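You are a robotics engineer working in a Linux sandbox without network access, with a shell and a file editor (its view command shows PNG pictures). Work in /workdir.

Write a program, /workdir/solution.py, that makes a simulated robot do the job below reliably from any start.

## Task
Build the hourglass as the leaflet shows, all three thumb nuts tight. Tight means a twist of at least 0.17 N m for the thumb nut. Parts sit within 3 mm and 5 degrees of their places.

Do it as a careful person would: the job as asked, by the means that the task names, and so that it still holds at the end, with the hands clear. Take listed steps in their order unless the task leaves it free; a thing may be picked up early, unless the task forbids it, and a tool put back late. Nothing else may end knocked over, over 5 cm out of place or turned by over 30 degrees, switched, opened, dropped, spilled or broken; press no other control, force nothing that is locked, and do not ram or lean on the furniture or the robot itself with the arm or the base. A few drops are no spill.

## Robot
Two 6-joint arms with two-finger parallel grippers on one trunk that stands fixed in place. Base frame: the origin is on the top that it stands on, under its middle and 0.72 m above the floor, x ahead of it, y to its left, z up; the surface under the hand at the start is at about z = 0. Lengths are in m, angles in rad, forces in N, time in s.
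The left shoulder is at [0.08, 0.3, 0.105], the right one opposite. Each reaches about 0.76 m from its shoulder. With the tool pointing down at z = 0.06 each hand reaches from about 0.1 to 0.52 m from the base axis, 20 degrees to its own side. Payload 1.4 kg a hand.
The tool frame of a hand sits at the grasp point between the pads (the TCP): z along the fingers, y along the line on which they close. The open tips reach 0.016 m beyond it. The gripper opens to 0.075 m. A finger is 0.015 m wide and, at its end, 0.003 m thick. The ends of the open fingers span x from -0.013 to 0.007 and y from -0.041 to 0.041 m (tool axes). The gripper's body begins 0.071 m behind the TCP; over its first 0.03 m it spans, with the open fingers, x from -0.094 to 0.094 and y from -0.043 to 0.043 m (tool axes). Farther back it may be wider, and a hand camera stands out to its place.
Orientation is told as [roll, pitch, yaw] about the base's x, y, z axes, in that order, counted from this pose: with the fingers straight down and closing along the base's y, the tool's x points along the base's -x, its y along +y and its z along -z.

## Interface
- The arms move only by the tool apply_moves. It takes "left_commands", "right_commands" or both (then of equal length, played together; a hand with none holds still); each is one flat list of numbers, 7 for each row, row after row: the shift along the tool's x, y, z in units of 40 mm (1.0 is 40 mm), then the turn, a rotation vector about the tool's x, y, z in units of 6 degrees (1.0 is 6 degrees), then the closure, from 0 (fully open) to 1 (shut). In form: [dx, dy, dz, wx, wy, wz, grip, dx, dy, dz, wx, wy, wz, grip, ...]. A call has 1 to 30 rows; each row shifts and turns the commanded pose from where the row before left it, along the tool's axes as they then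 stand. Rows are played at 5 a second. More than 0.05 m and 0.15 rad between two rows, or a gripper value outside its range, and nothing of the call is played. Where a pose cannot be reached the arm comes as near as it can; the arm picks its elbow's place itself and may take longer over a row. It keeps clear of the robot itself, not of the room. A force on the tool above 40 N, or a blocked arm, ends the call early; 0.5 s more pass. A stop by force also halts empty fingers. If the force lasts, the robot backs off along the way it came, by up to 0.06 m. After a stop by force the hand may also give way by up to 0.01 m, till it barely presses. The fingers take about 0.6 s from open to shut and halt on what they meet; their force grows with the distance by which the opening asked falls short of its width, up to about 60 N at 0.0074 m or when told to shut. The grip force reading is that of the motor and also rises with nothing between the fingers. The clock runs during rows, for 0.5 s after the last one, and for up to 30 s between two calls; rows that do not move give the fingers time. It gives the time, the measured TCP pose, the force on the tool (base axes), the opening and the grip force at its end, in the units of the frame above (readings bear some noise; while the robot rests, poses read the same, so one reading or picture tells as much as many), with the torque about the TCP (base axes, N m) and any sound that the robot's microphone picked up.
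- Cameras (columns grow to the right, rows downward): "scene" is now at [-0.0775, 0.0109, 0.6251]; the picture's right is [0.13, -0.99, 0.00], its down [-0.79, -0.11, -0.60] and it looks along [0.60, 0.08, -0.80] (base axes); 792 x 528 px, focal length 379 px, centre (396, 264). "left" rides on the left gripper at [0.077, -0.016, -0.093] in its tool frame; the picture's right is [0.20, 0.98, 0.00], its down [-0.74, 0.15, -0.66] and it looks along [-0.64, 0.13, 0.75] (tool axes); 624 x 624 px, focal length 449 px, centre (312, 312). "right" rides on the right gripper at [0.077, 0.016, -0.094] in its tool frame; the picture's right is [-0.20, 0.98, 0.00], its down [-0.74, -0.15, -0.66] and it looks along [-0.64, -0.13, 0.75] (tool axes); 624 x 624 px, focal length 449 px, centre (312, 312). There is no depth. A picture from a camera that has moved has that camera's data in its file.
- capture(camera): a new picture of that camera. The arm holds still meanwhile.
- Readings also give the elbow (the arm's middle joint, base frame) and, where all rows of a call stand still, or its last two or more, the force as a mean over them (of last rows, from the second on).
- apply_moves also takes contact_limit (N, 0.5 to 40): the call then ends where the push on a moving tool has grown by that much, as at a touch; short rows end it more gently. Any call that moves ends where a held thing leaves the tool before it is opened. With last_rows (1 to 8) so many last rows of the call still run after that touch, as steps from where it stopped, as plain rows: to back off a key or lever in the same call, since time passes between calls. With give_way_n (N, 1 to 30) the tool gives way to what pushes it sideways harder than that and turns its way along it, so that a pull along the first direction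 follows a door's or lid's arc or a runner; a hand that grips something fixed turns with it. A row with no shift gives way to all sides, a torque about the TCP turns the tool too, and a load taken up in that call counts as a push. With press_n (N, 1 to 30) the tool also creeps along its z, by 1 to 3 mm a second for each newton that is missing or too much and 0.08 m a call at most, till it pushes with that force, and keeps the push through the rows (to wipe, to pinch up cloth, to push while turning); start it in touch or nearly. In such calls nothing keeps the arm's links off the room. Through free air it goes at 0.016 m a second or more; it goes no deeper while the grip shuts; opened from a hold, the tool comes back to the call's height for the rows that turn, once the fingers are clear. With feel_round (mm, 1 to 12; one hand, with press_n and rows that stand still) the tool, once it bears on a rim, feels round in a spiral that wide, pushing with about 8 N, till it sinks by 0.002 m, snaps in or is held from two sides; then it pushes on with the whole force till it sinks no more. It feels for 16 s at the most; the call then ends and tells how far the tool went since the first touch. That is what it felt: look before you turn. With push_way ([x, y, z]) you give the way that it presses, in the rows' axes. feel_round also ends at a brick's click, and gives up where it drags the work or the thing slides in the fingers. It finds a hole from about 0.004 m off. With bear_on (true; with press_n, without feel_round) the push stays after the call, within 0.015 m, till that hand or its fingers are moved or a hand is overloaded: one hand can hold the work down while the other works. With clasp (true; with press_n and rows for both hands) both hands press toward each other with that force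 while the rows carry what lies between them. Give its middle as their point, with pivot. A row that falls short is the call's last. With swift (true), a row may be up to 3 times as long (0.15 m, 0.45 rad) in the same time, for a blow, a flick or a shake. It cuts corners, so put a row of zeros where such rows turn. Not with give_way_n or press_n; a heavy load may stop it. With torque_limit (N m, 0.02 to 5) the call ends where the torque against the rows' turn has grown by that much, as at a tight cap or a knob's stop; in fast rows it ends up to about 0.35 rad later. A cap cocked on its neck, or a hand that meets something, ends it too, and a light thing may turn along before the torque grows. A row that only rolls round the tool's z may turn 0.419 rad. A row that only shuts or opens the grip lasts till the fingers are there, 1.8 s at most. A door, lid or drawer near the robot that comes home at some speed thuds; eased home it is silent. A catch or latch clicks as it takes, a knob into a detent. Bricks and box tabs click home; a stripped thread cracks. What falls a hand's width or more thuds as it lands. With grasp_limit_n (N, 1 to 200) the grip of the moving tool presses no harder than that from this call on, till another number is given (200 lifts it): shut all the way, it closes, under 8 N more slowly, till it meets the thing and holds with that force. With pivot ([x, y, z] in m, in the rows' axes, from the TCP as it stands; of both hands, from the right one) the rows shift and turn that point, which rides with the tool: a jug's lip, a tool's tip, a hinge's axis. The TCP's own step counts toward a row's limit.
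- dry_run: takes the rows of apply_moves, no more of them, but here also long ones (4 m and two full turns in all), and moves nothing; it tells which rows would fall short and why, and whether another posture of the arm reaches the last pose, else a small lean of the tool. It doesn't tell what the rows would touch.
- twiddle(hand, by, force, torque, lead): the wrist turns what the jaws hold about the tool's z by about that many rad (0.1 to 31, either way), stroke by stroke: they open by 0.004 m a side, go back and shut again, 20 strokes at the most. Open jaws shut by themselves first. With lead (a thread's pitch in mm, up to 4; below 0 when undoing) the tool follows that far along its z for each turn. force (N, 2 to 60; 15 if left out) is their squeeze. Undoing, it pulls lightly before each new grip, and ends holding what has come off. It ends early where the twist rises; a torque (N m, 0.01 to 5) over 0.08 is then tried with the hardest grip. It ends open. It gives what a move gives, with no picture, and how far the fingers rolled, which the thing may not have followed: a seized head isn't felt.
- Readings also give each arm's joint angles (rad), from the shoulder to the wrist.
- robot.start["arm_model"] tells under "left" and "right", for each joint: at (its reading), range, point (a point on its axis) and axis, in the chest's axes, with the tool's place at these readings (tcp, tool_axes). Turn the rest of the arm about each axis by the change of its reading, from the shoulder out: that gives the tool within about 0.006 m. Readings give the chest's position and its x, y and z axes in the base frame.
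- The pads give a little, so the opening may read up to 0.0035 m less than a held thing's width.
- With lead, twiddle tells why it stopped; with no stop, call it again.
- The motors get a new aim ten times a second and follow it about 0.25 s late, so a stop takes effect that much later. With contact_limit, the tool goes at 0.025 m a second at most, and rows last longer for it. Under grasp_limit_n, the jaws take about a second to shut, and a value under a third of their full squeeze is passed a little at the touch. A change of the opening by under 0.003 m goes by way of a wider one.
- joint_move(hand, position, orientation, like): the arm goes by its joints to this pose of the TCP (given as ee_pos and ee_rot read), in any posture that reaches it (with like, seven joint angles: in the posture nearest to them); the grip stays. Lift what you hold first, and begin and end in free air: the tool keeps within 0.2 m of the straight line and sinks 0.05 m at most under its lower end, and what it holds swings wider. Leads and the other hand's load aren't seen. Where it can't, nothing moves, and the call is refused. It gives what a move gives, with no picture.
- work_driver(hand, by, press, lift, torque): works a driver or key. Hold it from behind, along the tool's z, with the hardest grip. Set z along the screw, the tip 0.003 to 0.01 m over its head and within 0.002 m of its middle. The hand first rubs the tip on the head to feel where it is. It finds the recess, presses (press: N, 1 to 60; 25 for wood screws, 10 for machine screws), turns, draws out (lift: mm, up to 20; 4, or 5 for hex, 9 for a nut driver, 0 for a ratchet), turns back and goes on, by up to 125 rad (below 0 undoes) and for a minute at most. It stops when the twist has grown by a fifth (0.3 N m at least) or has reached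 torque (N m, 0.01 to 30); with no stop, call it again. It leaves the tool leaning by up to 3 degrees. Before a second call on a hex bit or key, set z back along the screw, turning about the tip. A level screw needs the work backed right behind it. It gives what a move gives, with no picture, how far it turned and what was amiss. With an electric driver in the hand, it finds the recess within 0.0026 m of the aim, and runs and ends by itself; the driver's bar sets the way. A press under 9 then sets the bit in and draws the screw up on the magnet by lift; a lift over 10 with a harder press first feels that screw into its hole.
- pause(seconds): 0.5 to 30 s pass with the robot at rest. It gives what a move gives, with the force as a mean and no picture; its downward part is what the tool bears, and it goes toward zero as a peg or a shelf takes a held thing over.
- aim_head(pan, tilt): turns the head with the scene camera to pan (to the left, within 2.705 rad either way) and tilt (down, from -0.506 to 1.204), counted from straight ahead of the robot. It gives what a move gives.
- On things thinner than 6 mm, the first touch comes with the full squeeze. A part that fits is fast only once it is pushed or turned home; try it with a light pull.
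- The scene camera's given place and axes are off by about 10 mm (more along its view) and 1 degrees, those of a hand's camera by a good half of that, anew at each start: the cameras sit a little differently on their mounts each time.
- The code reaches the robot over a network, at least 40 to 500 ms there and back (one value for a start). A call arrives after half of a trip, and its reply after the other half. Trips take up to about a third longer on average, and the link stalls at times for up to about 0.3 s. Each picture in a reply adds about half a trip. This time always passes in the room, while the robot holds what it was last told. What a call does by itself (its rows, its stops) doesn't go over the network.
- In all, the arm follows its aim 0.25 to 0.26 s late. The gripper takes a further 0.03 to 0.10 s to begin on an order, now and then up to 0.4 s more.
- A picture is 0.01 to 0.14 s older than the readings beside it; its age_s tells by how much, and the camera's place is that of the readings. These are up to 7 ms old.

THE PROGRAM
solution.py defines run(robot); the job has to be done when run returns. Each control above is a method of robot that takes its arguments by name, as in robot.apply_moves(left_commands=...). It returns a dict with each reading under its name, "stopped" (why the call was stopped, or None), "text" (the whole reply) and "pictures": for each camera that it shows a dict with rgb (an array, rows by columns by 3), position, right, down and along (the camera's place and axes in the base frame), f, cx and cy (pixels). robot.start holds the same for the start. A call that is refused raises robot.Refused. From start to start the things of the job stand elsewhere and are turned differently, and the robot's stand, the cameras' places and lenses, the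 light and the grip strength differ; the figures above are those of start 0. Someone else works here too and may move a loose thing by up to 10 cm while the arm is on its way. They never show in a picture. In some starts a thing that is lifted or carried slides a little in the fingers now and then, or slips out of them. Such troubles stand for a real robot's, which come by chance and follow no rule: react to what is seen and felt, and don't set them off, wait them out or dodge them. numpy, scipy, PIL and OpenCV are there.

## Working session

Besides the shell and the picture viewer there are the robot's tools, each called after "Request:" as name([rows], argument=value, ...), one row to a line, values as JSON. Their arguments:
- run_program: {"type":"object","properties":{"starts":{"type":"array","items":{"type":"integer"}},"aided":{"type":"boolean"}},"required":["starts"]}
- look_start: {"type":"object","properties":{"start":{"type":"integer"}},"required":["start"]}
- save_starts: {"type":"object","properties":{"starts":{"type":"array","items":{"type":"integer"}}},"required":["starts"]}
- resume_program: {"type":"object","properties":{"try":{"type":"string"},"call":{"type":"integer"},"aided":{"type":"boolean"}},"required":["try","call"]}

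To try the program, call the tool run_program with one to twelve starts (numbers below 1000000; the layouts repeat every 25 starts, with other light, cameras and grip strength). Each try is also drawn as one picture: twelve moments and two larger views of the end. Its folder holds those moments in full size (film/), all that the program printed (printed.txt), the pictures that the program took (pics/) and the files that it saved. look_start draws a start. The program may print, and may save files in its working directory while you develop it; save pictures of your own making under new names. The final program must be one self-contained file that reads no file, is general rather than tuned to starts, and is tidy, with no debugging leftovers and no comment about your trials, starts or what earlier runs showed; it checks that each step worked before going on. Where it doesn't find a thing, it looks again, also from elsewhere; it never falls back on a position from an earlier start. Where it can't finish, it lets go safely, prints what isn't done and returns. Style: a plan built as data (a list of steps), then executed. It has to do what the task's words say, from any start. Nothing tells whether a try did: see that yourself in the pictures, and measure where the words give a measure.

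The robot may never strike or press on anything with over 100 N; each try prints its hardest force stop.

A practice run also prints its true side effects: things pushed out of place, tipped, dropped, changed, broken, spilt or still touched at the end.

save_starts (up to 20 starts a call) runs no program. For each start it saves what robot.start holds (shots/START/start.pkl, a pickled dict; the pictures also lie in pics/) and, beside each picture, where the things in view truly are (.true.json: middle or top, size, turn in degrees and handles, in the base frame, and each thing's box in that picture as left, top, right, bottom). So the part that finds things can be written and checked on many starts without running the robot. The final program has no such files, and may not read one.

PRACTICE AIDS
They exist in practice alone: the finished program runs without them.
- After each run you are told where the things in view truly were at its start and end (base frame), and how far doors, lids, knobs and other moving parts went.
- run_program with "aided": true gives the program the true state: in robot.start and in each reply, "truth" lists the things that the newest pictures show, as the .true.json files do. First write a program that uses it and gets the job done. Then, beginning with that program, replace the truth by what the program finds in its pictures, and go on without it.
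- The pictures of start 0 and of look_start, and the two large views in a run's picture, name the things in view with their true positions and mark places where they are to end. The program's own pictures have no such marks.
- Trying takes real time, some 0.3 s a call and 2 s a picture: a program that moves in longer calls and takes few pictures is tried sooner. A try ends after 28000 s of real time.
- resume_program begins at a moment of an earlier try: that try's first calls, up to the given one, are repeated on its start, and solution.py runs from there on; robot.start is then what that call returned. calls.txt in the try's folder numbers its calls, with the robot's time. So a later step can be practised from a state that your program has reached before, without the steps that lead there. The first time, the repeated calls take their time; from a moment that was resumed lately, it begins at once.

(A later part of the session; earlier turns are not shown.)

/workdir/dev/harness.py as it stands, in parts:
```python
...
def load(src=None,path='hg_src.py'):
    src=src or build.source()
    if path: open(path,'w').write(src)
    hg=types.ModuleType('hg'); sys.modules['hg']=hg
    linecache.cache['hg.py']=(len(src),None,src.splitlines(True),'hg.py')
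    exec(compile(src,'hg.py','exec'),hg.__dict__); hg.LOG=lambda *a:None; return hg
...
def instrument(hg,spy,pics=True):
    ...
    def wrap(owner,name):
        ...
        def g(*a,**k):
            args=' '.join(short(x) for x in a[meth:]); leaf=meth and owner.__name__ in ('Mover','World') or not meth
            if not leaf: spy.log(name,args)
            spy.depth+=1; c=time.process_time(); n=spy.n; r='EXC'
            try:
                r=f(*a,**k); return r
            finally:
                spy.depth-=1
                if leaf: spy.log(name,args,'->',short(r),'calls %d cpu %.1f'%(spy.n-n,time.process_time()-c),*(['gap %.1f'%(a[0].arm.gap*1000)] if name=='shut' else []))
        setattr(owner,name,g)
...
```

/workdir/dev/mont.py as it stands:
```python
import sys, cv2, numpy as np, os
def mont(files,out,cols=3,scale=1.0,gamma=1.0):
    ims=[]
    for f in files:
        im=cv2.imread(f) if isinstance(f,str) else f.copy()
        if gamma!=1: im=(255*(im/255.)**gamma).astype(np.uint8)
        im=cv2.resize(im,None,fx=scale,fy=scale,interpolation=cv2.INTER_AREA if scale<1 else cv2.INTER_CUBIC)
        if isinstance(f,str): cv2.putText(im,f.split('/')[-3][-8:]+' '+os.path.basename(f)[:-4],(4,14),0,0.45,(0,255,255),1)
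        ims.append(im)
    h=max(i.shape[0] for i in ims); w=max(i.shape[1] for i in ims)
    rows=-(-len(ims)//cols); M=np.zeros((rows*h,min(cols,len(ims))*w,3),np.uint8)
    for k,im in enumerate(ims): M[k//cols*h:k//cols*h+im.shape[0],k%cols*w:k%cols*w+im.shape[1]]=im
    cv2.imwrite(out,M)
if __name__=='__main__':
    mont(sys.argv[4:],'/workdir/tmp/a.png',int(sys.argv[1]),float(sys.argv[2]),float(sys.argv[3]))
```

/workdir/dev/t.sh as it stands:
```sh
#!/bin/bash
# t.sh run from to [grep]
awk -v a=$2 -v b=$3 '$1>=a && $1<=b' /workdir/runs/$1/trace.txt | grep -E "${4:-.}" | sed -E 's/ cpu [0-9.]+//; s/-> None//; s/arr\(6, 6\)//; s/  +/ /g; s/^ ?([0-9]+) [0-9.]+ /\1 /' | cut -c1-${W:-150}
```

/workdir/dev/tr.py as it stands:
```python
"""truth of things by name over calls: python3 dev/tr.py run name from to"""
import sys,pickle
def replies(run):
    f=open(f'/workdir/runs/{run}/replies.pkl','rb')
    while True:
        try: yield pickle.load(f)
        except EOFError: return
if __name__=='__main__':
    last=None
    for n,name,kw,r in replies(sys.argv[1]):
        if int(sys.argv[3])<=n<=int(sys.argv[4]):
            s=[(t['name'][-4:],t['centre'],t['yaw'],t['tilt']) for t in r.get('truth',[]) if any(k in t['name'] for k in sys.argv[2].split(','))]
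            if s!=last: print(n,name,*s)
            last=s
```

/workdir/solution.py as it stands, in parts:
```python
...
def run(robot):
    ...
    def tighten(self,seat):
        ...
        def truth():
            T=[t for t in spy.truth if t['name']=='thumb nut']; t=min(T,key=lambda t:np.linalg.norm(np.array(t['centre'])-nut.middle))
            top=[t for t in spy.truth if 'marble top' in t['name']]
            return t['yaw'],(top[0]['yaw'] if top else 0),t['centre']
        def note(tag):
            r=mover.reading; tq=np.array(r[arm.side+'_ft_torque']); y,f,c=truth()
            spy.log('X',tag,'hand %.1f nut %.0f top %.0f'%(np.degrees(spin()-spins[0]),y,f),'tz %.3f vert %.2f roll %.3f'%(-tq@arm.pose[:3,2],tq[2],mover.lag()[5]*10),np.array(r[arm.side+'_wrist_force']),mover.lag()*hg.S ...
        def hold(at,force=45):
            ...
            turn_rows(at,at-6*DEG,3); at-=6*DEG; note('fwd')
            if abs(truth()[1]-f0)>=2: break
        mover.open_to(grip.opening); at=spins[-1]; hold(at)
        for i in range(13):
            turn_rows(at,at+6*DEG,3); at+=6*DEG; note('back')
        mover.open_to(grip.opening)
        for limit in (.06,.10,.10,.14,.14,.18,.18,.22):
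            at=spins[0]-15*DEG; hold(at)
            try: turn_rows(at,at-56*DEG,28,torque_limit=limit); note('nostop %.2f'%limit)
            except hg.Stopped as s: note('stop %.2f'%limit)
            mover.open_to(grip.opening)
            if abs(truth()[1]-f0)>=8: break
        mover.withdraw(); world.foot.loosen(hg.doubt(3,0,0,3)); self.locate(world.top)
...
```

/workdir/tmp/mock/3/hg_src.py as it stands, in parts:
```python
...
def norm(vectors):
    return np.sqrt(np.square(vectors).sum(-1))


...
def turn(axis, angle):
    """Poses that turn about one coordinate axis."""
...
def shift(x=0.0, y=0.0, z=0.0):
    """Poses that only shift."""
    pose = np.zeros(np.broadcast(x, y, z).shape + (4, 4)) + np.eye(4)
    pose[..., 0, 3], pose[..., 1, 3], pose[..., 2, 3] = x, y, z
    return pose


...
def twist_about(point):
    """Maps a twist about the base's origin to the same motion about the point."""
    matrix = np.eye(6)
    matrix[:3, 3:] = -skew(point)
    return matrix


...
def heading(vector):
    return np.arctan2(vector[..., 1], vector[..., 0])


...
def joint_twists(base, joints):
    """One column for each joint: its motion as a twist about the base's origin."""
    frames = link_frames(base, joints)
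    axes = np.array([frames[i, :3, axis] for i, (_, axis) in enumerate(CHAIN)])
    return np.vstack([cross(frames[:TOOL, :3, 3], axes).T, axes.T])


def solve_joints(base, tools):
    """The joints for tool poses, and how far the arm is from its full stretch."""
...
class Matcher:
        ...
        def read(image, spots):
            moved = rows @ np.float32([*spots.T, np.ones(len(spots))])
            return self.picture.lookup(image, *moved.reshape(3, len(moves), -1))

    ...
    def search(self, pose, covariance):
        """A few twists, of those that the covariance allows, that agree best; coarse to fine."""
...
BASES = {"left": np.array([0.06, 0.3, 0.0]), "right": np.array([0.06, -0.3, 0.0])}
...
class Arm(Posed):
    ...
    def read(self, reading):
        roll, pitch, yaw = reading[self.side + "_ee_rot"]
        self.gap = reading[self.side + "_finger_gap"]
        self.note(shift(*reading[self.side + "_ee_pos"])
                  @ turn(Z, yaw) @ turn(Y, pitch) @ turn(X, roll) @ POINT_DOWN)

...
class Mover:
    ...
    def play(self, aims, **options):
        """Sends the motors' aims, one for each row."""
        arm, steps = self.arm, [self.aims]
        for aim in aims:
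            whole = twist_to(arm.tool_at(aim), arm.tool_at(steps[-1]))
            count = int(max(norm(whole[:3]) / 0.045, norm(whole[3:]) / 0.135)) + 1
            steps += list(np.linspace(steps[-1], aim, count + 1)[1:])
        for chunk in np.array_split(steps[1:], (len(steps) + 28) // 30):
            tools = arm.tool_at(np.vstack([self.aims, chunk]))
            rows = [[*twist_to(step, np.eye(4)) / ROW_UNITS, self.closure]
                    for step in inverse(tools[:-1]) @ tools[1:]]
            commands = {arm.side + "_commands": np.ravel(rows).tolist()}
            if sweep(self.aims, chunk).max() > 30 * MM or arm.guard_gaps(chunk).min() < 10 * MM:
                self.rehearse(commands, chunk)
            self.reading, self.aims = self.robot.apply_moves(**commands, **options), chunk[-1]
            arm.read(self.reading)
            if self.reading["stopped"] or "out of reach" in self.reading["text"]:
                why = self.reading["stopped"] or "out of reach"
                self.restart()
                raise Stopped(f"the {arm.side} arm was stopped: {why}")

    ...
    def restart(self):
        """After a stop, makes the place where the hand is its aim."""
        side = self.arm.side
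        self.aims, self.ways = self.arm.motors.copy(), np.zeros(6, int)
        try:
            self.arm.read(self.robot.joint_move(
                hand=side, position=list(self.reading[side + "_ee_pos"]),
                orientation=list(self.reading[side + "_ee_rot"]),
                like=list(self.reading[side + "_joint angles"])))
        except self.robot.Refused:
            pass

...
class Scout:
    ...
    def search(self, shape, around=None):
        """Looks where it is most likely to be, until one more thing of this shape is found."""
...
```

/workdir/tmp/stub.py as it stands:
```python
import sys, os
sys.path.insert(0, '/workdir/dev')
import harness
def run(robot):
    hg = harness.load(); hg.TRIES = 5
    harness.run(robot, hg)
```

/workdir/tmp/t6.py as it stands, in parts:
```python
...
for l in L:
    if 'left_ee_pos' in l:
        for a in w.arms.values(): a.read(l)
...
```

View /workdir/runs/016_start39/film.png

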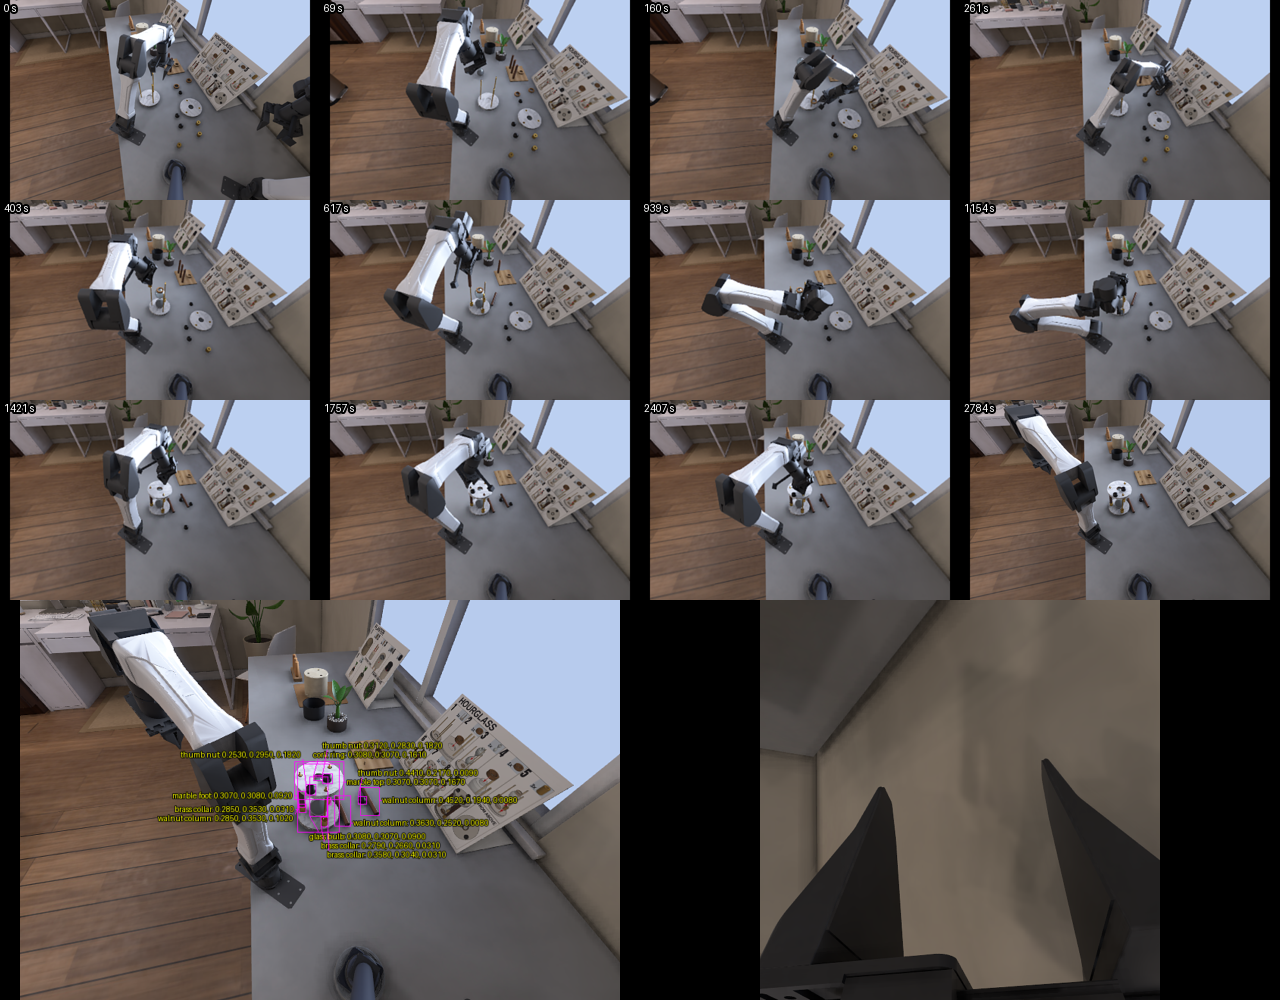

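```bash
cd /workdir; cp tmp/stub.py solution.py; cat > dev/tq.py <<'E'
"""joint torques during nut strokes: tq.py run from to"""
import sys; sys.path.insert(0,'/workdir/dev')
import harness, numpy as np
from tr import replies
hg=harness.load(path=None)
for n,name,kw,r in replies(sys.argv[1]):
    if int(sys.argv[2])<=n<=int(sys.argv[3]) and 'left_ee_pos' in r and (len(sys.argv)<5 or 'torque_limit' in kw or name=='joint_move'):
        side='right' if 'right_commands' in kw else 'left'
        ro,pi,ya=r[side+'_ee_rot']; T=hg.shift(*r[side+'_ee_pos'])@hg.turn(2,ya)@hg.turn(1,pi)@hg.turn(0,ro)@hg.POINT_DOWN
        q=hg.solve_joints(hg.BASES[side],T)[0]; J=hg.twist_about(T[:3,3])@hg.joint_twists(hg.BASES[side],q)
        w=np.r_[r[side+'_wrist_force'],r[side+'_ft_torque']]
        tr=r.get('truth',[]); nuts=[t for t in tr if t['name']=='thumb nut']; top=[t for t in tr if 'marble top' in t['name']]
        nut=min(nuts,key=lambda t:np.linalg.norm(np.array(t['centre'])-T[:3,3])) if nuts else {'yaw':0,'centre':[0,0,0]}
        print(n,name[:5],len(kw.get(side+'_commands',[]))//7,kw.get('torque_limit'),'hand %.0f nut %.0f z %.0f top %s'%(np.degrees(hg.heading(T[:3,1])),nut['yaw'],nut['centre'][2]*1000,[(t['yaw'],t['centre'][:2]) for t in top]),'vert %.2f'%w[5],(J.T@w).round(2),'STOP' if r['stopped'] else '')
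E
python3 dev/tq.py 015_start39 1550 1564; python3 dev/tq.py 015_start39 1310 1337 x;  python3 dev/tq.py 015_start39 1515 1540 x; grep -c . runs/013_start*/trace.txt runs/014_start*/trace.txt; grep -l "stroke " runs/*/trace.txt
```

```text
1550 apply 3 None hand 161 nut 159 z 182 top [(28.0, [0.308, 0.306])] vert -0.02 [ 0.19 -0.21 -0.15  0.06 -0.14  0.04] 
1551 apply 2 None hand 161 nut 159 z 182 top [(28.0, [0.308, 0.306])] vert 0.03 [-0.45 -1.77 -1.34  0.12  0.01 -0.03] 
1553 apply 28 0.26 hand 141 nut 140 z 182 top [(28.0, [0.308, 0.306])] vert 0.07 [-0.23 -0.26 -0.34 -0.26  0.01 -0.13] 
1555 apply 28 0.26 hand 118 nut 116 z 182 top [(28.0, [0.308, 0.306])] vert 0.06 [ 0.06 -0.69 -0.78 -0.39 -0.08 -0.12] 
1557 apply 28 0.26 hand 89 nut 88 z 182 top [(28.0, [0.308, 0.306])] vert 0.12 [-0.41 -0.55 -0.66 -0.14  0.27 -0.2 ] 
1559 apply 28 0.26 hand 63 nut 62 z 182 top [(28.0, [0.308, 0.306])] vert 0.21 [ 0.25  0.16  0.72  0.62 -0.06 -0.3 ] 
1561 apply 28 0.26 hand 40 nut 39 z 182 top [(25.0, [0.305, 0.307])] vert 0.39 [-0.42 -0.18  0.51  0.42  0.01 -0.29] 
1563 apply 28 0.26 hand 21 nut 20 z 182 top [(6.0, [0.299, 0.323])] vert 0.17 [-0.26  0.35  1.37  0.63 -0.25 -0.11] 
1564 apply 1 None hand 20 nut 20 z 182 top [(6.0, [0.293, 0.323])] vert -0.03 [-0.21  0.08  0.93  0.78 -0.14 -0.1 ] 
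1319 apply 24 0.22 hand 43 nut 61 z 182 top [(28.0, [0.308, 0.306])] vert 0.04 [ 0.08  0.01  0.06  0.2   0.03 -0.12] 
1327 apply 24 0.22 hand 43 nut -57 z 182 top [(28.0, [0.308, 0.306])] vert 0.09 [ 0.09  0.07  0.35  0.25 -0.06 -0.12] 
1335 apply 24 0.22 hand 108 nut -87 z 182 top [(28.0, [0.308, 0.306])] vert -0.31 [-0.05  0.42  0.57  0.02 -0.03  0.31] STOP
1336 joint 0 None hand 110 nut -86 z 182 top [(28.0, [0.308, 0.306])] vert 0.15 [ 0.12  0.06 -0.13 -0.14  0.01 -0.17] 
1522 apply 29 0.22 hand 20 nut -80 z 183 top [(28.0, [0.308, 0.306])] vert 0.04 [-0.3   0.58  0.89  0.25  0.12 -0.11] 
1530 apply 29 0.22 hand 20 nut 160 z 182 top [(28.0, [0.308, 0.306])] vert 0.06 [ 0.05  0.61  0.54 -0.06 -0.05 -0.07] 
1539 apply 29 0.22 hand 21 nut 40 z 182 top [(28.0, [0.308, 0.306])] vert 0.14 [-0.17  0.31  0.41  0.15  0.1  -0.18] 
runs/012_start1/trace.txt
runs/012_start13/trace.txt
runs/012_start19/trace.txt
runs/012_start5/trace.txt
runs/015_start39/trace.txt
runs/016_start39/trace.txtgrep: runs/013_start*/trace.txt: No such file or directory
grep: runs/014_start*/trace.txt: No such file or directory
```

```bash
cd /workdir; W=210 dev/t.sh 015_start42 1180 1400 "=== step|PRINT|dip|is_on|TEXT|STOPPED|release|look|glide" | awk '/step 11/{p=1} p' | head -48; python3 dev/tr.py 015_start42 "top,bulb,cork" 1230 1330 | cut -c1-220 | tail -8
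```

```text
1189 === step 11 put the marble top on
1193 look left top(5,-11,-0) nut(3,-10,0)
1195 glide P[335.3 -15.1 39.7] 0.022 calls 2
1197 look left top(5,-11,-0) nut(3,-10,0)
1198 glide P[335.3 -15.1 21.7] 0.007 calls 1
1200 look left top(5,-11,-0)
1203 glide P[336.2 -14.3 59.4] 0.011 calls 2
1204 look left top(5,-11,-1) nut(3,-10,0)
1207 look left top(13,-10,0) leaf(8,-16,0) bulb(11,-10,1) colu(13,-10,0) colu(10,-8,0) nut(9,-14,0)
1209 look scene foot(11,-10,-0) top(13,-10,0) leaf(8,-16,0) bulb(11,-10,1) colu(13,-10,0) coll(9,-9,-0) nut(3,-10,0) colu(10,-8,0) coll(11,-13,-1 t2/0) nut(9,-9,0) coll(12,-9,-0) nut(9,-14,0)
1211 glide arr(2, 4, 4) 0.011 calls 2
1212 look left bulb(11,-10,1) colu(13,-10,0) colu(10,-8,0) coll(12,-12,-1 t2/0) top(13,-9,-0)
1220 look left bulb(11,-10,1) colu(10,-8,0) coll(12,-12,-1 t2/0) top(13,-9,-1 t3/3)
1228 look left bulb(11,-10,1) colu(10,-8,0) coll(12,-12,-1) top(13,-10,-0 t5/5)
1230 glide P[380.9 173.5 208.8] 0.007 calls 2
1238 look left bulb(11,-10,1) colu(12,-10,0) colu(10,-8,0) coll(12,-12,-1) top(13,-10,-0)
1242 look left bulb(11,-10,1) colu(12,-10,0) colu(10,-8,0) coll(12,-12,-1) top(12,-10,0)
1243 dip [0. 0.] 0.006 0.004344 [-0.015 0.024 -0.026 0.022 0.004 -0.005]
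1244 dip [0. 0.] 0.01 0.007973 [-0.015 0.03 -0.026 0.017 0.006 -0.007]
1245 look left bulb(11,-10,1) colu(12,-10,0) colu(10,-8,0) coll(12,-12,-1) top(13,-9,-0 t3/3)
1245 is_on [ 1.552 -0.754 15.224] 7.776
1254 glide arr(1, 4, 4) 0.011 calls 1
1255 look left bulb(11,-10,1) colu(10,-8,0) coll(12,-12,-1) top(13,-9,-1 t2/2)
1264 glide arr(1, 4, 4) 0.011 calls 2
1265 look left foot(11,-10,-0) bulb(11,-10,1) colu(10,-8,0) coll(12,-12,-1) top(13,-10,-0)
1275 glide arr(1, 4, 4) 0.011 calls 2
1276 look left bulb(11,-10,1) colu(10,-8,0) coll(12,-12,-1) top(13,-10,0)
1276 release left top
1280 look left top(12,-10,0 t4/4) leaf(8,-16,0) nut(9,-14,0)
1283 look left top(12,-9,0 t4/4) leaf(741,442,0) bulb(11,-10,1) nut(3,-10,0)
1288 look left top(12,-9,0 t4/4) boar(13,-16,0) plan coll(9,-9,-0)
1291 look left top(12,-9,0 t4/4) boar(13,-16,0) nut(9,-9,0)
1291 PRINT the marble top doesn't sit right; trying again
1293 === step 11 put the marble top on
1296 look left foot(11,-10,-0) top(12,-9,0 t4/4) boar(13,-16,0) coll(9,-9,-0) nut(9,-9,0)
1301 look left foot(11,-10,-0) top(12,-9,0 t4/4) leaf(740,442,0) bulb(11,-10,1) colu(13,-9,-0) coll(10,-9,-0) nut(9,-9,0)
1301 PRINT no marble top can be taken as it lies; trying again
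1302 === step 11 put the marble top on
1304 look left foot(11,-10,-0) top(12,-9,1 t4/4) leaf(741,443,0) bulb(11,-10,1) colu(13,-9,-0) coll(10,-9,-0) nut(9,-9,0)
1309 look left foot(11,-10,-0) top(12,-9,1 t4/4) plan colu(10,-8,0) coll(13,-8,-0)
1309 PRINT no marble top can be taken as it lies; trying again
1310 === step 11 put the marble top on
1313 look left foot(11,-10,-0) top(12,-9,1 t4/4) plan coll(10,-9,-0) colu(10,-8,0) coll(13,-9,-0)
1318 look left foot(11,-10,-0) top(12,-9,1 t4/4) leaf(741,443,0) bulb(11,-10,1) colu(13,-9,-0) coll(10,-9,-0) nut(9,-9,0)
1318 PRINT no marble top can be taken as it lies; trying again
1319 === step 11 put the marble top on
1322 look left foot(11,-10,-0) top(12,-9,1 t4/4) leaf(740,442,0) bulb(11,-10,1) colu(13,-9,-0) coll(10,-9,-0) nut(9,-9,0)
1327 look left foot(11,-10,-0) top(12,-9,1 t4/4) plan coll(10,-9,-0) colu(10,-8,-0) coll(13,-9,-1)
1265 capture ('bulb', [0.394, 0.219, 0.09], -168.0, 0) ('ring', [0.393, 0.218, 0.019], -132.0, 0) (' top', [0.392, 0.218, 0.18], 16.0, 1)
1268 apply_moves ('bulb', [0.394, 0.219, 0.09], -168.0, 0) ('ring', [0.393, 0.218, 0.019], -132.0, 0) (' top', [0.392, 0.218, 0.18], 16.0, 0)
1269 apply_moves ('bulb', [0.394, 0.219, 0.09], -168.0, 0) ('ring', [0.393, 0.218, 0.019], -132.0, 0) (' top', [0.392, 0.218, 0.182], 16.0, 0)
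1270 apply_moves ('bulb', [0.394, 0.219, 0.09], -168.0, 0) ('ring', [0.393, 0.218, 0.019], -132.0, 0) (' top', [0.392, 0.218, 0.183], 16.0, 0)
1271 apply_moves ('bulb', [0.394, 0.219, 0.09], -168.0, 0) ('ring', [0.393, 0.218, 0.019], -132.0, 0) (' top', [0.392, 0.218, 0.185], 16.0, 0)
1275 apply_moves ('bulb', [0.394, 0.219, 0.09], -168.0, 0) ('ring', [0.393, 0.218, 0.019], -132.0, 0) (' top', [0.392, 0.218, 0.18], 16.0, 1)
1277 apply_moves ('bulb', [0.394, 0.219, 0.09], -168.0, 0) ('ring', [0.393, 0.218, 0.019], -132.0, 0) (' top', [0.392, 0.218, 0.171], 15.0, 4)
1280 capture ('bulb', [0.394, 0.219, 0.09], -168.0, 0) ('ring', [0.393, 0.22, 0.162], -160.0, 5) ('ring', [0.393, 0.218, 0.019], -132.0, 0) (' top', [0.392, 0.218, 0.171], 15.0, 4)
```

```bash
cd /workdir; cat > dev/seat.py <<'E'
import sys,glob,re; sys.path.insert(0,'/workdir/dev')
import numpy as np
from tr import replies
for d in sorted(sum((glob.glob('/workdir/runs/%s_start*'%a) for a in sys.argv[1:]),[])):
    run=d.split('/')[-1]; tr=open(d+'/trace.txt').read()
    m=re.search(r'(\d+) +[\d.]+ +=== step 11',tr); m8=re.search(r'(\d+) +[\d.]+ +=== step 8',tr); m12=re.search(r'(\d+) +[\d.]+ +=== step 12',tr)
    if not m8: continue
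    n11=int((m or m8)[1]); n12=int(m12[1]) if m12 else 9999; st={}; zs=[]
    for n,name,kw,r in replies(run):
        for t in r.get('truth',[]):
            c=np.array(t['centre'])*1000
            if n<=n11:
                k=t['name'].split()[-1]
                if k=='ring': k+=str(int(c[2]>100))
                st[k]=c
            elif n<=n12 and m and 'marble top' in t['name'] and c[2]<200 and c[2]>150 and (not zs or zs[-1]!=(round(c[2]),t['tilt'])): zs.append((round(c[2]),t['tilt']))
    print(run,*['%s %s'%(k,(st[k]-st['foot']*[1,1,0]).round().astype(int)) for k in ('ring0','bulb','ring1') if k in st],' '.join('%d/%d'%z for z in zs[-12:]))
E
python3 dev/seat.py 011 012 015
```

```text
011_start26 ring0 [ 31 258   6] bulb [126 291  76] 
012_start1 ring0 [ 1  1 19] bulb [ 1  1 90] ring1 [  0   1 161] 193/3 197/0 195/0 195/1 193/1 194/1 187/2 184/3 169/0 167/0
012_start13 ring0 [ 0  0 19] bulb [ 0  0 90] ring1 [  1   0 161] 194/0 193/0 193/1 195/1 193/1 195/1 192/1 193/1 186/0 182/1 181/2 167/0
012_start19 ring0 [ 0  1 19] bulb [ 0  2 90] ring1 [  0   1 161] 194/1 195/1 195/2 196/2 194/1 196/2 195/2 192/2 193/2 184/1 180/2 167/0
012_start5 ring0 [-1  0 19] bulb [-1  1 90] ring1 [ -2   1 161] 195/1 197/1 195/1 196/1 194/1 195/1 197/1 196/1 196/2 186/1 170/0 167/0
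015_start27 ring0 [ 0  1 19] bulb [ 0  2 90] ring1 [ -1   1 161] 
015_start29 ring0 [-1  0 19] bulb [-2 -1 90] ring1 [ -2   0 161] 
015_start31 ring0 [ 0  1 19] bulb [ 0  1 90] ring1 [ -1   1 161] 
015_start39 ring0 [ 0  0 19] bulb [ 1  0 90] ring1 [  0   0 161] 196/0 194/0 183/3 184/2 183/1 184/0 171/1 167/0
015_start42 ring0 [ 1  0 19] bulb [ 2  1 90] ring1 [  1   1 161] 184/2 185/2 185/1 186/1 185/1 180/1 180/0 182/0 183/0 185/0 180/1 171/4
015_start45 ring0 [ 0  1 19] bulb [ 0  0 90] ring1 [  0   0 161] 
015_start47 ring0 [-1  0 19] bulb [-1  1 90] ring1 [  0   1 161] 
```

```bash
cd /workdir; cat > dev/rd.py <<'E'
"""readings: rd.py run from to name"""
import sys; sys.path.insert(0,'/workdir/dev')
import numpy as np
from tr import replies
np.set_printoptions(precision=1,suppress=True,linewidth=200)
for n,name,kw,r in replies(sys.argv[1]):
    if int(sys.argv[2])<=n<=int(sys.argv[3]) and 'left_ee_pos' in r:
        s='right' if 'right_commands' in kw else 'left'; p=np.array(r[s+'_ee_pos'])
        T=[t for t in r.get('truth',[]) if sys.argv[4] in t['name']]; T=sorted(T,key=lambda t:np.linalg.norm(np.array(t['centre'])-p))[:1]
        print(n,len(kw.get(s+'_commands',[]))//7,p*1000,np.degrees(r[s+'_ee_rot']),'F',np.array(r[s+'_wrist_force']),'T',np.array(r[s+'_ft_torque'])*10,'gap %.1f'%(r[s+'_finger_gap']*1000),*[(np.array(t['centre'])*1000,t['yaw'],t['tilt']) for t in T], 'STOP' if r['stopped'] else '')
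E
python3 dev/rd.py 015_start42 1242 1279 "marble top" | sed 's/array//' | awk 'NR<5 || NR>8' | head -30; python3 dev/mont.py 3 0.8 1 runs/015_start42/st/1265.png runs/015_start42/st/1283.png runs/015_start42/st/1296.png
```

```text
1243 5 [373.4 185.7 193.6] [ -1.4 -21.4 -21.5] F [-1.5  0.5 -5. ] T [-1.5  0.6  0.1] gap 52.5 (([392., 217., 186.]), 16.0, 2) 
1244 4 [373.6 185.8 190.2] [ -1.3 -20.6 -21.6] F [-1.9  1.2 -4.8] T [-1.3  0.8 -0.4] gap 52.5 (([392., 217., 182.]), 15.0, 3) 
1247 2 [372.7 185.9 186.6] [ -1.3 -20.6 -21.6] F [ 2.1  0.1 -2. ] T [-1.4  1.1  0.1] gap 52.5 (([392., 217., 178.]), 15.0, 3) 
1248 2 [372.5 185.9 190.7] [ -1.3 -22.4 -21.5] F [ 1.9 -0.3 -2.7] T [-1.2  1.1  0.1] gap 52.5 (([391., 217., 183.]), 15.0, 1) 
1253 2 [371.9 186.2 187.4] [ -1.2 -24.1 -21.6] F [ 4.2  0.8 -2.2] T [-0.9  1.1 -1.6] gap 52.5 (([392., 217., 180.]), 15.0, 1) 
1254 4 [372.9 187.3 187.3] [ -1.7 -25.3 -21. ] F [ 0.8 -0.4  2.8] T [-0.3  2.   0. ] gap 52.5 (([392., 217., 181.]), 16.0, 2) 
1256 2 [372.8 187.7 189.5] [ -1.8 -25.4 -20.8] F [-0.4  0.4 -5.9] T [-1.4  0.5 -0.3] gap 52.5 (([392., 218., 182.]), 16.0, 2) 
1257 2 [372.7 187.4 191.3] [ -2.  -25.5 -20.7] F [-1.   1.8 -6.6] T [-1.6  0.6 -0.4] gap 52.5 (([392., 217., 184.]), 16.0, 2) 
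1258 2 [372.7 187.4 192.4] [ -2.  -25.  -20.7] F [-0.1  0.6 -6. ] T [-1.6  0.3 -0.7] gap 52.5 (([392., 217., 185.]), 16.0, 2) 
1259 2 [372.6 187.2 193. ] [ -2.  -24.5 -20.8] F [-0.9  1.5 -6.1] T [-1.8  0.7 -0.9] gap 52.5 (([392., 217., 185.]), 16.0, 1) 
1260 2 [372.6 187.2 193. ] [ -2.  -24.4 -20.8] F [-0.9  0.2 -5.8] T [-1.3  0.9 -1.1] gap 52.5 (([392., 217., 186.]), 16.0, 1) 
1261 2 [372.6 187.2 193. ] [ -2.  -24.4 -20.8] F [ 0.3  0.4 -5.7] T [-2.   0.2 -0.8] gap 52.5 (([392., 217., 186.]), 16.0, 1) 
1262 2 [372.5 187.  192.9] [ -2.  -24.4 -20.8] F [-0.5  0.4 -5.4] T [-1.1  0.3 -1. ] gap 52.5 (([392., 217., 185.]), 16.0, 1) 
1264 5 [373.2 186.4 186.7] [ -1.6 -24.7 -20.9] F [-0.9  0.8  7.2] T [ 1.5  3.  -0.7] gap 52.5 (([392., 217., 180.]), 16.0, 1) 
1267 2 [373.  186.5 187.2] [ -1.6 -24.5 -21.1] F [-2.5 -0.3 -3.3] T [-1.8  0.9  0. ] gap 52.5 (([392., 218., 180.]), 16.0, 1) 
1268 2 [373.  186.8 187.4] [ -1.6 -23.7 -21. ] F [-0.4  1.  -5.1] T [-1.6  0.7 -0.5] gap 52.5 (([392., 218., 180.]), 16.0, 0) 
1269 2 [372.9 186.9 190.1] [ -1.6 -23.8 -21. ] F [-1.   0.6 -5.5] T [-1.3  0.4 -0.6] gap 52.5 (([392., 218., 182.]), 16.0, 0) 
1270 2 [372.7 186.7 190.4] [ -1.6 -23.8 -21.1] F [-0.2  0.7 -5.4] T [-2.   0.4 -1.3] gap 52.5 (([392., 218., 183.]), 16.0, 0) 
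1271 2 [372.8 187.  192.7] [ -1.6 -23.8 -21. ] F [-0.3  1.5 -6.2] T [-1.8  0.9 -1. ] gap 52.5 (([392., 218., 185.]), 16.0, 0) 
1272 2 [372.6 186.8 192.8] [ -1.6 -23.8 -21.1] F [ 0.3  1.1 -5. ] T [-1.7  0.5 -1.7] gap 52.5 (([392., 218., 185.]), 16.0, 0) 
1273 2 [372.6 186.8 192.7] [ -1.6 -23.8 -21.1] F [-0.1  0.7 -5.6] T [-2.   0.9 -1.7] gap 52.5 (([392., 218., 185.]), 16.0, 0) 
1275 5 [372.5 185.9 186.9] [ -1.8 -25.5 -21. ] F [1.  0.7 2.7] T [-0.9  2.2 -1.2] gap 52.5 (([392., 218., 180.]), 16.0, 1) 
1277 1 [372.4 186.3 186.9] [ -1.7 -25.4 -21. ] F [0.4 0.6 0.1] T [-0.2  0.4  0.1] gap 64.6 (([392., 218., 171.]), 15.0, 4) 
1279 10 [369.9 187.3 229.7] [ -1.7 -24.7 -21.1] F [-2.1  0.4 -1.6] T [ 0.2 -0.3 -0.1] gap 64.6 (([392., 218., 171.]), 15.0, 4) 
```

View /workdir/tmp/a.png

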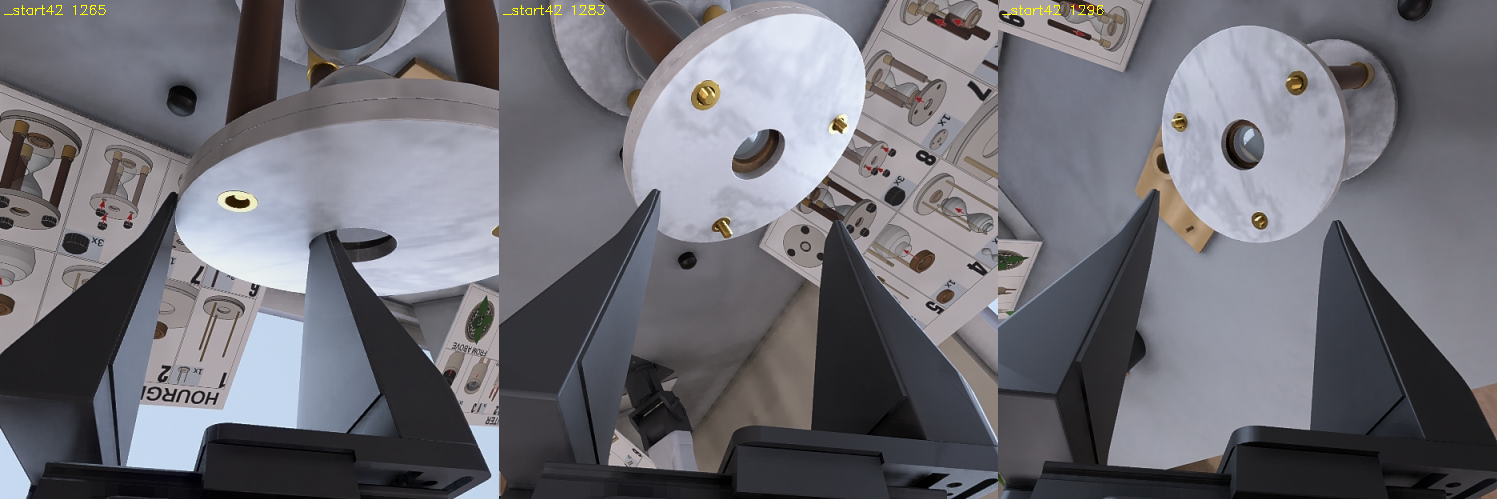

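```bash
cd /workdir; W=200 dev/t.sh 015_start37 40 175 "=== step|PRINT|TEXT|STOPPED|choose_pick|shut|discover|forget|take |travel|set_down" | awk '/step 2/{p=1} p' | cut -c1-150 | head -70
```

```text
45 === step 2 lay a cork ring in the foot's recess
45 choose_pick World [ring,ring] ring -> <4.9 left [394. 300. 6.] tilt -30> calls 0
45 choose_pick World [ring,ring] ring -> <6.9 left [394. 300. 6.] tilt 20> calls 0
45 choose_pick World [ring,ring] ring -> <2.6 left [394. 300. 6.] tilt 45> calls 0
45 choose_pick World [ring,ring] ring False -> <2.6 left [394. 300. 6.] tilt 45> calls 0
45 take left ring Grip <1.3 >
47 travel [-0.271 0.068 2.021 0.808 -0.754 -1.221] 0.058 calls 2
52 forget ring calls 0
52 discover ring
56 travel [-0.202 -0.252 1.843 1.204 -0.168 -1.831] None calls 2
57 discover ring [393. 301. 6.](-1,3,0)
57 PRINT the cork ring was not where it had been seen; trying again
58 === step 2 lay a cork ring in the foot's recess
58 choose_pick World [ring,ring] ring -> <4.9 left [393. 301. 6.] tilt -30> calls 0
58 choose_pick World [ring,ring] ring -> <6.9 left [393. 301. 6.] tilt 20> calls 0
58 choose_pick World [ring,ring] ring -> <2.7 left [393. 301. 6.] tilt 45> calls 0
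58 choose_pick World [ring,ring] ring False -> <2.7 left [393. 301. 6.] tilt 45> calls 0
58 take left ring Grip <1.3 >
60 travel [0.274 0.068 2.021 0.81 0.755 1.224] 0.058 calls 2
65 forget ring calls 0
65 discover ring
69 travel [ 0.107 -0.083 1.642 1.387 0.075 1.409] None calls 2
70 discover ring [393. 301. 6.](-1,3,0)
70 PRINT the cork ring was not where it had been seen; trying again
71 === step 2 lay a cork ring in the foot's recess
71 choose_pick World [ring,ring] ring -> <4.9 left [393. 301. 6.] tilt -30> calls 0
71 choose_pick World [ring,ring] ring -> <6.9 left [393. 301. 6.] tilt 20> calls 0
71 choose_pick World [ring,ring] ring -> <2.7 left [393. 301. 6.] tilt 45> calls 0
71 choose_pick World [ring,ring] ring False -> <2.7 left [393. 301. 6.] tilt 45> calls 0
71 take left ring Grip <1.4 >
73 travel [-0.269 0.065 2.025 0.805 -0.754 -1.219] 0.058 calls 2
82 shut 10 calls 1 gap 38.4
87 travel [-0.299 -0.074 2.308 0.115 0.005 0.016] calls 2
99 travel [-0.235 -0.155 2.528 0.062 0.379 1.806] 0 calls 3
120 === step 3 stand the bulb in the ring
120 choose_pick World [bulb] bulb False -> <10.1 left [630. 166. 27.] tilt 60> calls 0
120 take left bulb Grip <9.6 >
127 travel [-0.554 0.583 1.439 0.514 -0.423 1.749] 0.046 calls 7
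149 shut 18 calls 1 gap 24.1
154 STOPPED apply_moves stopped in row 23 (left hand): the held thing left the tool; the commanded pose is now the measured one
154 TEXT heard: thud
155 TEXT heard: thud, thud
155 travel [-0.288 0.202 0.954 0.96 0.034 -0.031] -> EXC calls 3
155 PRINT the left arm was stopped: stopped in row 23 (left hand): the held thing left the tool; the commanded pose is now the measured one; trying ag
155 forget bulb calls 0
159 travel [-0.267 0.182 1.358 1.454 -0.148 0.616] None calls 2
160 discover bulb
160 discover bulb True None
162 travel [-0.347 0.148 1.466 1.165 -0.128 -1.72 ] None calls 2
163 discover bulb
163 discover bulb True None
165 travel [ 0.383 0.61 1.412 1.327 1.035 -1.681] None calls 2
166 discover bulb
166 discover bulb True None
168 travel [ 1.43 -0.15 1.3 1.45 0. 0. ] calls 2
170 discover bulb
170 discover bulb True None
172 discover bulb
172 discover bulb True None
174 forget collar calls 0
174 discover bulb
174 discover bulb True None
```

```bash
cd /workdir; python3 dev/rd.py 015_start37 146 155 "bulb" | sed 's/array//' | cut -c1-170; W=200 dev/t.sh 015_start37 47 56 look;  W=200 dev/t.sh 015_start37 127 154 "look|settle"; ls runs/015_start37/ov | awk '$1>"0045" && $1<"0156"' | tr '\n' ' '; python3 dev/mont.py 4 0.6 1 runs/015_start37/ov/00{48,52}.jpg runs/015_start37/ov/01{4[0-9],5[0-3]}.jpg
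```

```text
146 2 [574.2 107.4  36.1] [  37.3   25.4 -111.7] F [ 1.9 -1.   8.2] T [-0.3  2.   0.2] gap 46.0 (([630., 162.,  27.]), 138.0, 90) 
147 2 [574.  107.3  35.9] [  37.2   25.3 -111.7] F [ 2.1 -2.4  5.6] T [-0.2  1.4 -0.3] gap 46.0 (([630., 162.,  27.]), 138.0, 90) 
148 2 [573.8 107.2  35.8] [  37.2   25.3 -111.8] F [ 3.  -2.7  6.9] T [0.2 1.6 0. ] gap 46.0 (([630., 162.,  27.]), 138.0, 90) 
149 2 [566.9 109.9  27.4] [  34.7   24.8 -112.6] F [ 0.6 -1.3  5.6] T [ 0.2 -0.9 -0.2] gap 24.1 (([632., 161.,  27.]), 129.0, 90) 
151 8 [564.6 107.9  62.3] [  34.1   23.1 -112.9] F [ 0.8  0.2 -2.1] T [-0.3  0.   0.2] gap 24.1 (([631., 153.,  40.]), 166.0, 76) 
154 23 [412.9 207.4 703.9] [ 128.1  -22.  -127.4] F [0.  0.7 0.9] T [-0.2  0.3 -0.6] gap 12.7 (([ 59., 423., -27.]), 133.0, 137) STOP
155 0 [413.  207.8 704.1] [ 128.   -21.7 -127.1] F [ 0.2  0.5 -2.1] T [ 0.1 -0.1  0. ] gap 0.0 (([ 131.,  587., -691.]), 10.0, 89) 
48 look left plan colu(-0,3,0) colu(-0,3,1) coll(-1,3,-1) ring(-0,2,0) ring(-1,3,0)
52 look left plan colu(-1,3,1) coll(-1,3,-1) coll(-2,0,-1) !ring(-0,2,0) ring(-0,3,0)
128 look left foot(-1,3,-0) bulb(-0,3,0 t90/90)
131 settle P[573.1 108.9 52. ] [0.573 0.109 0.052] -> True calls 1
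132 look left foot(-1,3,-0) bulb(0,3,0 t90/90) ring(-1,2,0)
140 settle P[573.2 108.8 34. ] [0.573 0.109 0.034] -> False calls 7
141 look left bulb(-0,3,0 t90/90)
148 settle P[573.1 108.9 34. ] [0.573 0.109 0.034] -> False calls 7
152 look left foot(-1,3,-0) bulb(-6,12,13 t89/76) ring(-1,3,0)
0048.jpg 0052.jpg 0057.jpg 0061.jpg 0065.jpg 0070.jpg 0074.jpg 0077.jpg 0079.jpg 0085.jpg 0088.jpg 0095.jpg 0100.jpg 0108.jpg 0113.jpg 0120.jpg 0128.jpg 0132.jpg 0141.jpg 0152.jpg 
```

View /workdir/tmp/a.png

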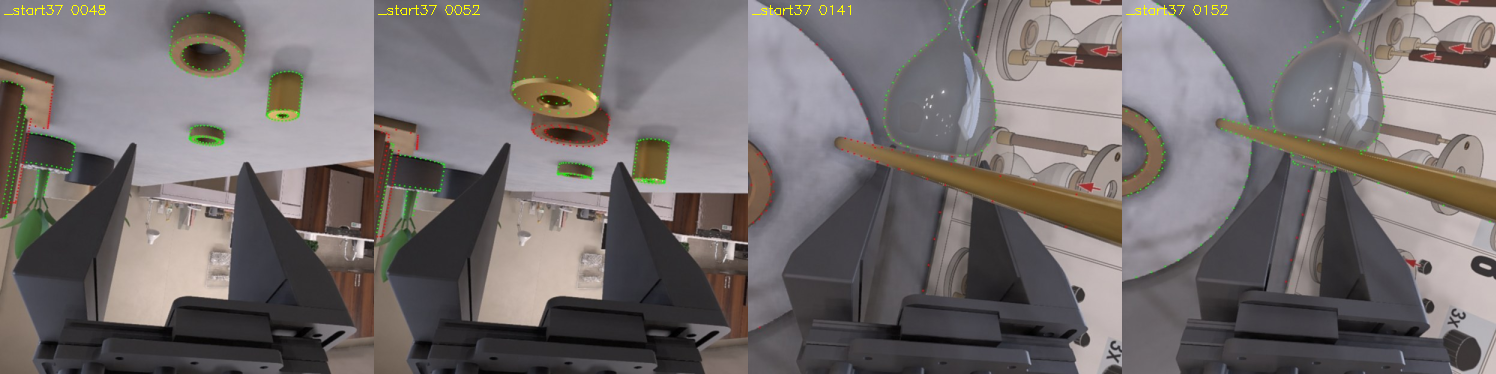

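```bash
cd /workdir; for s in 42 29; do W=200 dev/t.sh 015_start$s 0 620 "=== step|PRINT|TEXT|STOPPED|choose_pick|shut|set_down|open_to|look.*bulb" | awk '/step 3/{p=1} /step 4/{p=0} p' | sed -E 's/(look [a-z]+).*(!?bulb\([^)]*\)).*/\1 \2/; s/World \[bulb\] bulb//' | cut -c1-90 | paste -sd'|' | fold -w 3000; echo; done
```

```text
98 === step 3 stand the bulb in the ring|98 choose_pick  False -> <inf > calls 0|98 choose_pick  True -> <19.5 left [659. 137. 62.] tilt 105> calls 0|101 open_to 0.07 calls 1|109 look left bulb(-36,-29,35 t44/90)|129 PRINT the glass bulb was not where it had been seen; trying again|129 === step 3 stand the bulb in the ring|129 choose_pick  False -> <2.8 left [644. 145. 66.] tilt 45> calls 0|130 open_to 0.046 calls 1|138 look left bulb(-51,-21,39 t40/90)|144 PRINT the glass bulb was not where it had been seen; trying again|146 === step 3 stand the bulb in the ring|146 choose_pick  False -> <2.2 left [649. 144. 52.] tilt 27> calls 0|152 look left bulb(-46,-22,25 t48/90)|159 PRINT the glass bulb was not where it had been seen; trying again|161 === step 3 stand the bulb in the ring|161 choose_pick  False -> <inf > calls 0|161 choose_pick  True -> <28.0 left [691. 139. 47.] tilt 90> calls 0|162 open_to 0.07 calls 1|170 look left bulb(-4,-27,20 t59/90)|177 PRINT the glass bulb was not where it had been seen; trying again|179 === step 3 stand the bulb in the ring|179 choose_pick  False -> <inf > calls 0|179 choose_pick  True -> <21.5 left [707. 145. 29.] tilt 135> calls 0|182 look left bulb(11,-20,1 t88/90)|186 look left bulb(13,-20,1 t88/90)|188 look left bulb(14,-20,1 t88/90)|196 shut 25 calls 1 gap 55.8|199 look left bulb(15,-21,5 t87/92)|199 set_down left Places arr(130,)|206 look left bulb(15,-3,6 t89/94)|209 look left bulb(15,-3,4 t90/95)|212 open_to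 0.07 calls 1|217 look left bulb(13,-5,1 t90/90)|218 look left bulb(13,-5,1 t90/90)|218 choose_pick  False -> <3.0 left [278. 299. 28.] tilt 75> calls 0|219 open_to 0.046 calls 1|222 look left bulb(13,-4,1 t90/90)|226 look left bulb(14,-4,1 t90/90)|229 look left bulb(14,-4,1 t90/90)|230 shut 18 calls 1 gap 24.5|233 look left bulb(13,-6,8 t83/76)|238 look left bulb(9,-8,2 t4/6)|240 look scene bulb(10,-10,3 t5/6)|245 look left bulb(11,-10,1)|253 look left bulb(10,-9,0 t1/2)|256 look left bulb(10,-9,0 t2/2)|258 look left bulb(10,-9,1)|262 open_to 0.036 calls 1|268 look left bulb(12,-9,1)

113 === step 3 stand the bulb in the ring|113 choose_pick  False -> <inf > calls 0|113 choose_pick  True -> <13.6 left [506. 104. 52.] tilt 90> calls 0|116 open_to 0.07 calls 1|119 look left bulb(-6,13,-3 t54/54)|124 look left bulb(-6,13,-3 t54/54)|127 look left bulb(-6,13,-3 t54/54)|133 shut 25 calls 1 gap 55.7|136 look left bulb(-8,13,-5 t56/54)|136 set_down left Places arr(104,)|141 look left bulb(-6,7,3 t1/3)|144 look left bulb(-6,7,4 t1/3)|153 open_to 0.07 calls 1|160 look left bulb(-2,7,-0)|161 look left bulb(-2,7,-0)|161 choose_pick  False -> <0.4 left [249. -21. 76.] tilt 27> calls 0|162 open_to 0.046 calls 1|165 look left bulb(-2,7,-0)|168 look left bulb(-2,7,-0)|171 look left bulb(-2,7,-0)|172 shut 18 calls 1 gap 24.7|175 look left bulb(-3,6,-1)|180 look left bulb(-17,9,1 t2/2)|183 look left bulb(-19,12,-0)|191 look left bulb(-19,11,0)|194 look left bulb(-19,12,-0 t2/2)|198 open_to 0.036 calls 1|201 look left bulb(-17,13,-0 t2/0)|204 look left bulb(-18,12,0)
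```

```bash
cd /workdir; grep -E "left the tool|slipped" runs/01[0-5]_*/trace.txt runs/00[89]*/trace.txt | grep -v PRINT | sed -E 's/runs\///; s/\/trace.txt//; s/ +/ /g; s/STOPPED.*/left/' | paste -sd' '; cat > dev/moved.py <<'E'
import sys,glob; sys.path.insert(0,'/workdir/dev')
import numpy as np
from tr import replies
for d in sorted(sum((glob.glob('/workdir/runs/%s_start*'%a) for a in sys.argv[1:]),[])):
    run=d.split('/')[-1]; last={}; out=[]; hand=None
    for n,name,kw,r in replies(run):
        if 'left_ee_pos' in r: hand=[np.array(r[s+'_ee_pos']) for s in ('left','right')]
        T=r.get('truth',[])
        cur={}
        for t in T: cur.setdefault(t['name'],[]).append(np.array(t['centre']))
        for k,cs in cur.items():
            for c in cs:
                known=last.setdefault(k,[])
                if n>45 and c[2]<.08 and known and min(np.linalg.norm(c-o) for o in known)>.015 and min(np.linalg.norm(c-h) for h in hand)>.09: out.append('%d:%s%s'%(n,k.split()[-1],(c*1000).astype(int)))
                if not known or min(np.linalg.norm(c-o) for o in known)>.002: known.append(c)
    print(run,len(out),*out[:7])
E
python3 dev/moved.py 012 015 | cut -c1-220
```

```text
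011_start1: 367 753.6 left 011_start9: 51 131.7 left 011_start9: 55 137.9 left 012_start1: 718 1167.8 left 012_start13:1476 1915.5 left 015_start37: 154 381.6 left
012_start1 2 483:collar[456 114  31] 718:nut[368 277   9]
012_start10 0
012_start11 0
012_start13 1 422:collar[394 126  31]
012_start19 2 258:collar[438 192  31] 487:collar[441 103  31]
012_start23 0
012_start4 0
012_start5 1 436:collar[460 144  31]
015_start27 4 304:collar[506 186  31] 454:collar[483 101  31] 971:column[537 122  28] 972:column[571  89   8]
015_start28 0
015_start29 6 289:collar[412 459  31] 616:collar[386 376  31] 887:column[483 514   8] 1210:ring[339 382  24] 1568:column[ 124  580 -692] 1569:column[ 130  567 -709]
015_start31 5 296:collar[385 230  31] 389:collar[367 144  31] 554:collar[349 142  31] 733:collar[330 138  32] 736:column[261  38   8]
015_start37 5 154:bulb[ 59 423 -27] 154:collar[600 446  10] 155:bulb[ 131  587 -691] 155:collar[608 459  10] 156:bulb[ 167  593 -692]
015_start39 6 197:collar[359 303  31] 252:collar[284 351  31] 1563:collar[254 292  33] 1563:collar[289 373  32] 1587:collar[344 297  30] 1597:ring[301 324  19]
015_start42 1 812:collar[441 204  31]
015_start45 4 304:collar[366 259  31] 402:collar[395 176  31] 1287:column[384  82  17] 1288:column[409  77  14]
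015_start47 4 197:ring[ 172 -481   19] 330:collar[ 223 -473   31] 368:collar[ 140 -441   31] 415:collar[ 154 -528   31]grep: runs/00[89]*/trace.txt: No such file or directory
```

```bash
cd /workdir; f() { W=200 dev/t.sh $1 $2 $3 "dip|is_on|enter|release|PRINT|TEXT|look" | sed -E 's/\[[^]]{25,}\]//; s/(colu|foot|bulb|coll|ring|nut|top|leaf|plan|boar)\(/\1(/g; s/ (nut|top|leaf|plan|boar)(\([^)]*\))?//g' | cut -c1-120; }; f 015_start29 640 890 | awk 'NR<14 || NR>62' | head -44; python3 dev/mont.py 4 0.6 1 $(ls runs/015_start29/ov/064*.jpg | tail -1) $(ls runs/015_start29/ov/11[89]*.jpg | head -1) $(ls runs/015_start31/ov/048*.jpg | head -1) $(ls runs/015_start47/ov/06[3-4]*.jpg | head -1)
```

```text
641 enter left column 5.76
642 look left colu(-23,12,-2)
644 look left colu(-24,12,-1)
645 dip [0. 0.] 0.006 0.002816 
646 dip [0. 0.] 0.01 0.003089 
647 dip [0. 0.] 0.013 0.003435 
650 look left colu(-22,14,-2 t2/2)
658 look left colu(-22,13,-1 t1/2)
664 look left colu(-24,13,-2 t1/2)
665 dip [0.001 0. ] 0.006 0.002826 
666 dip [0.001 0. ] 0.01 0.002768 
668 look left colu(-23,13,-1 t1/3)
674 look left colu(-24,12,-1 t1/3)
881 dip [0.003 0. ] 0.006 0.008848 
882 look left colu(-25,12,-5 t3/1)
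882 is_on [ 3.567 2.709 132.569] 8.431
886 release left column
890 look left
```

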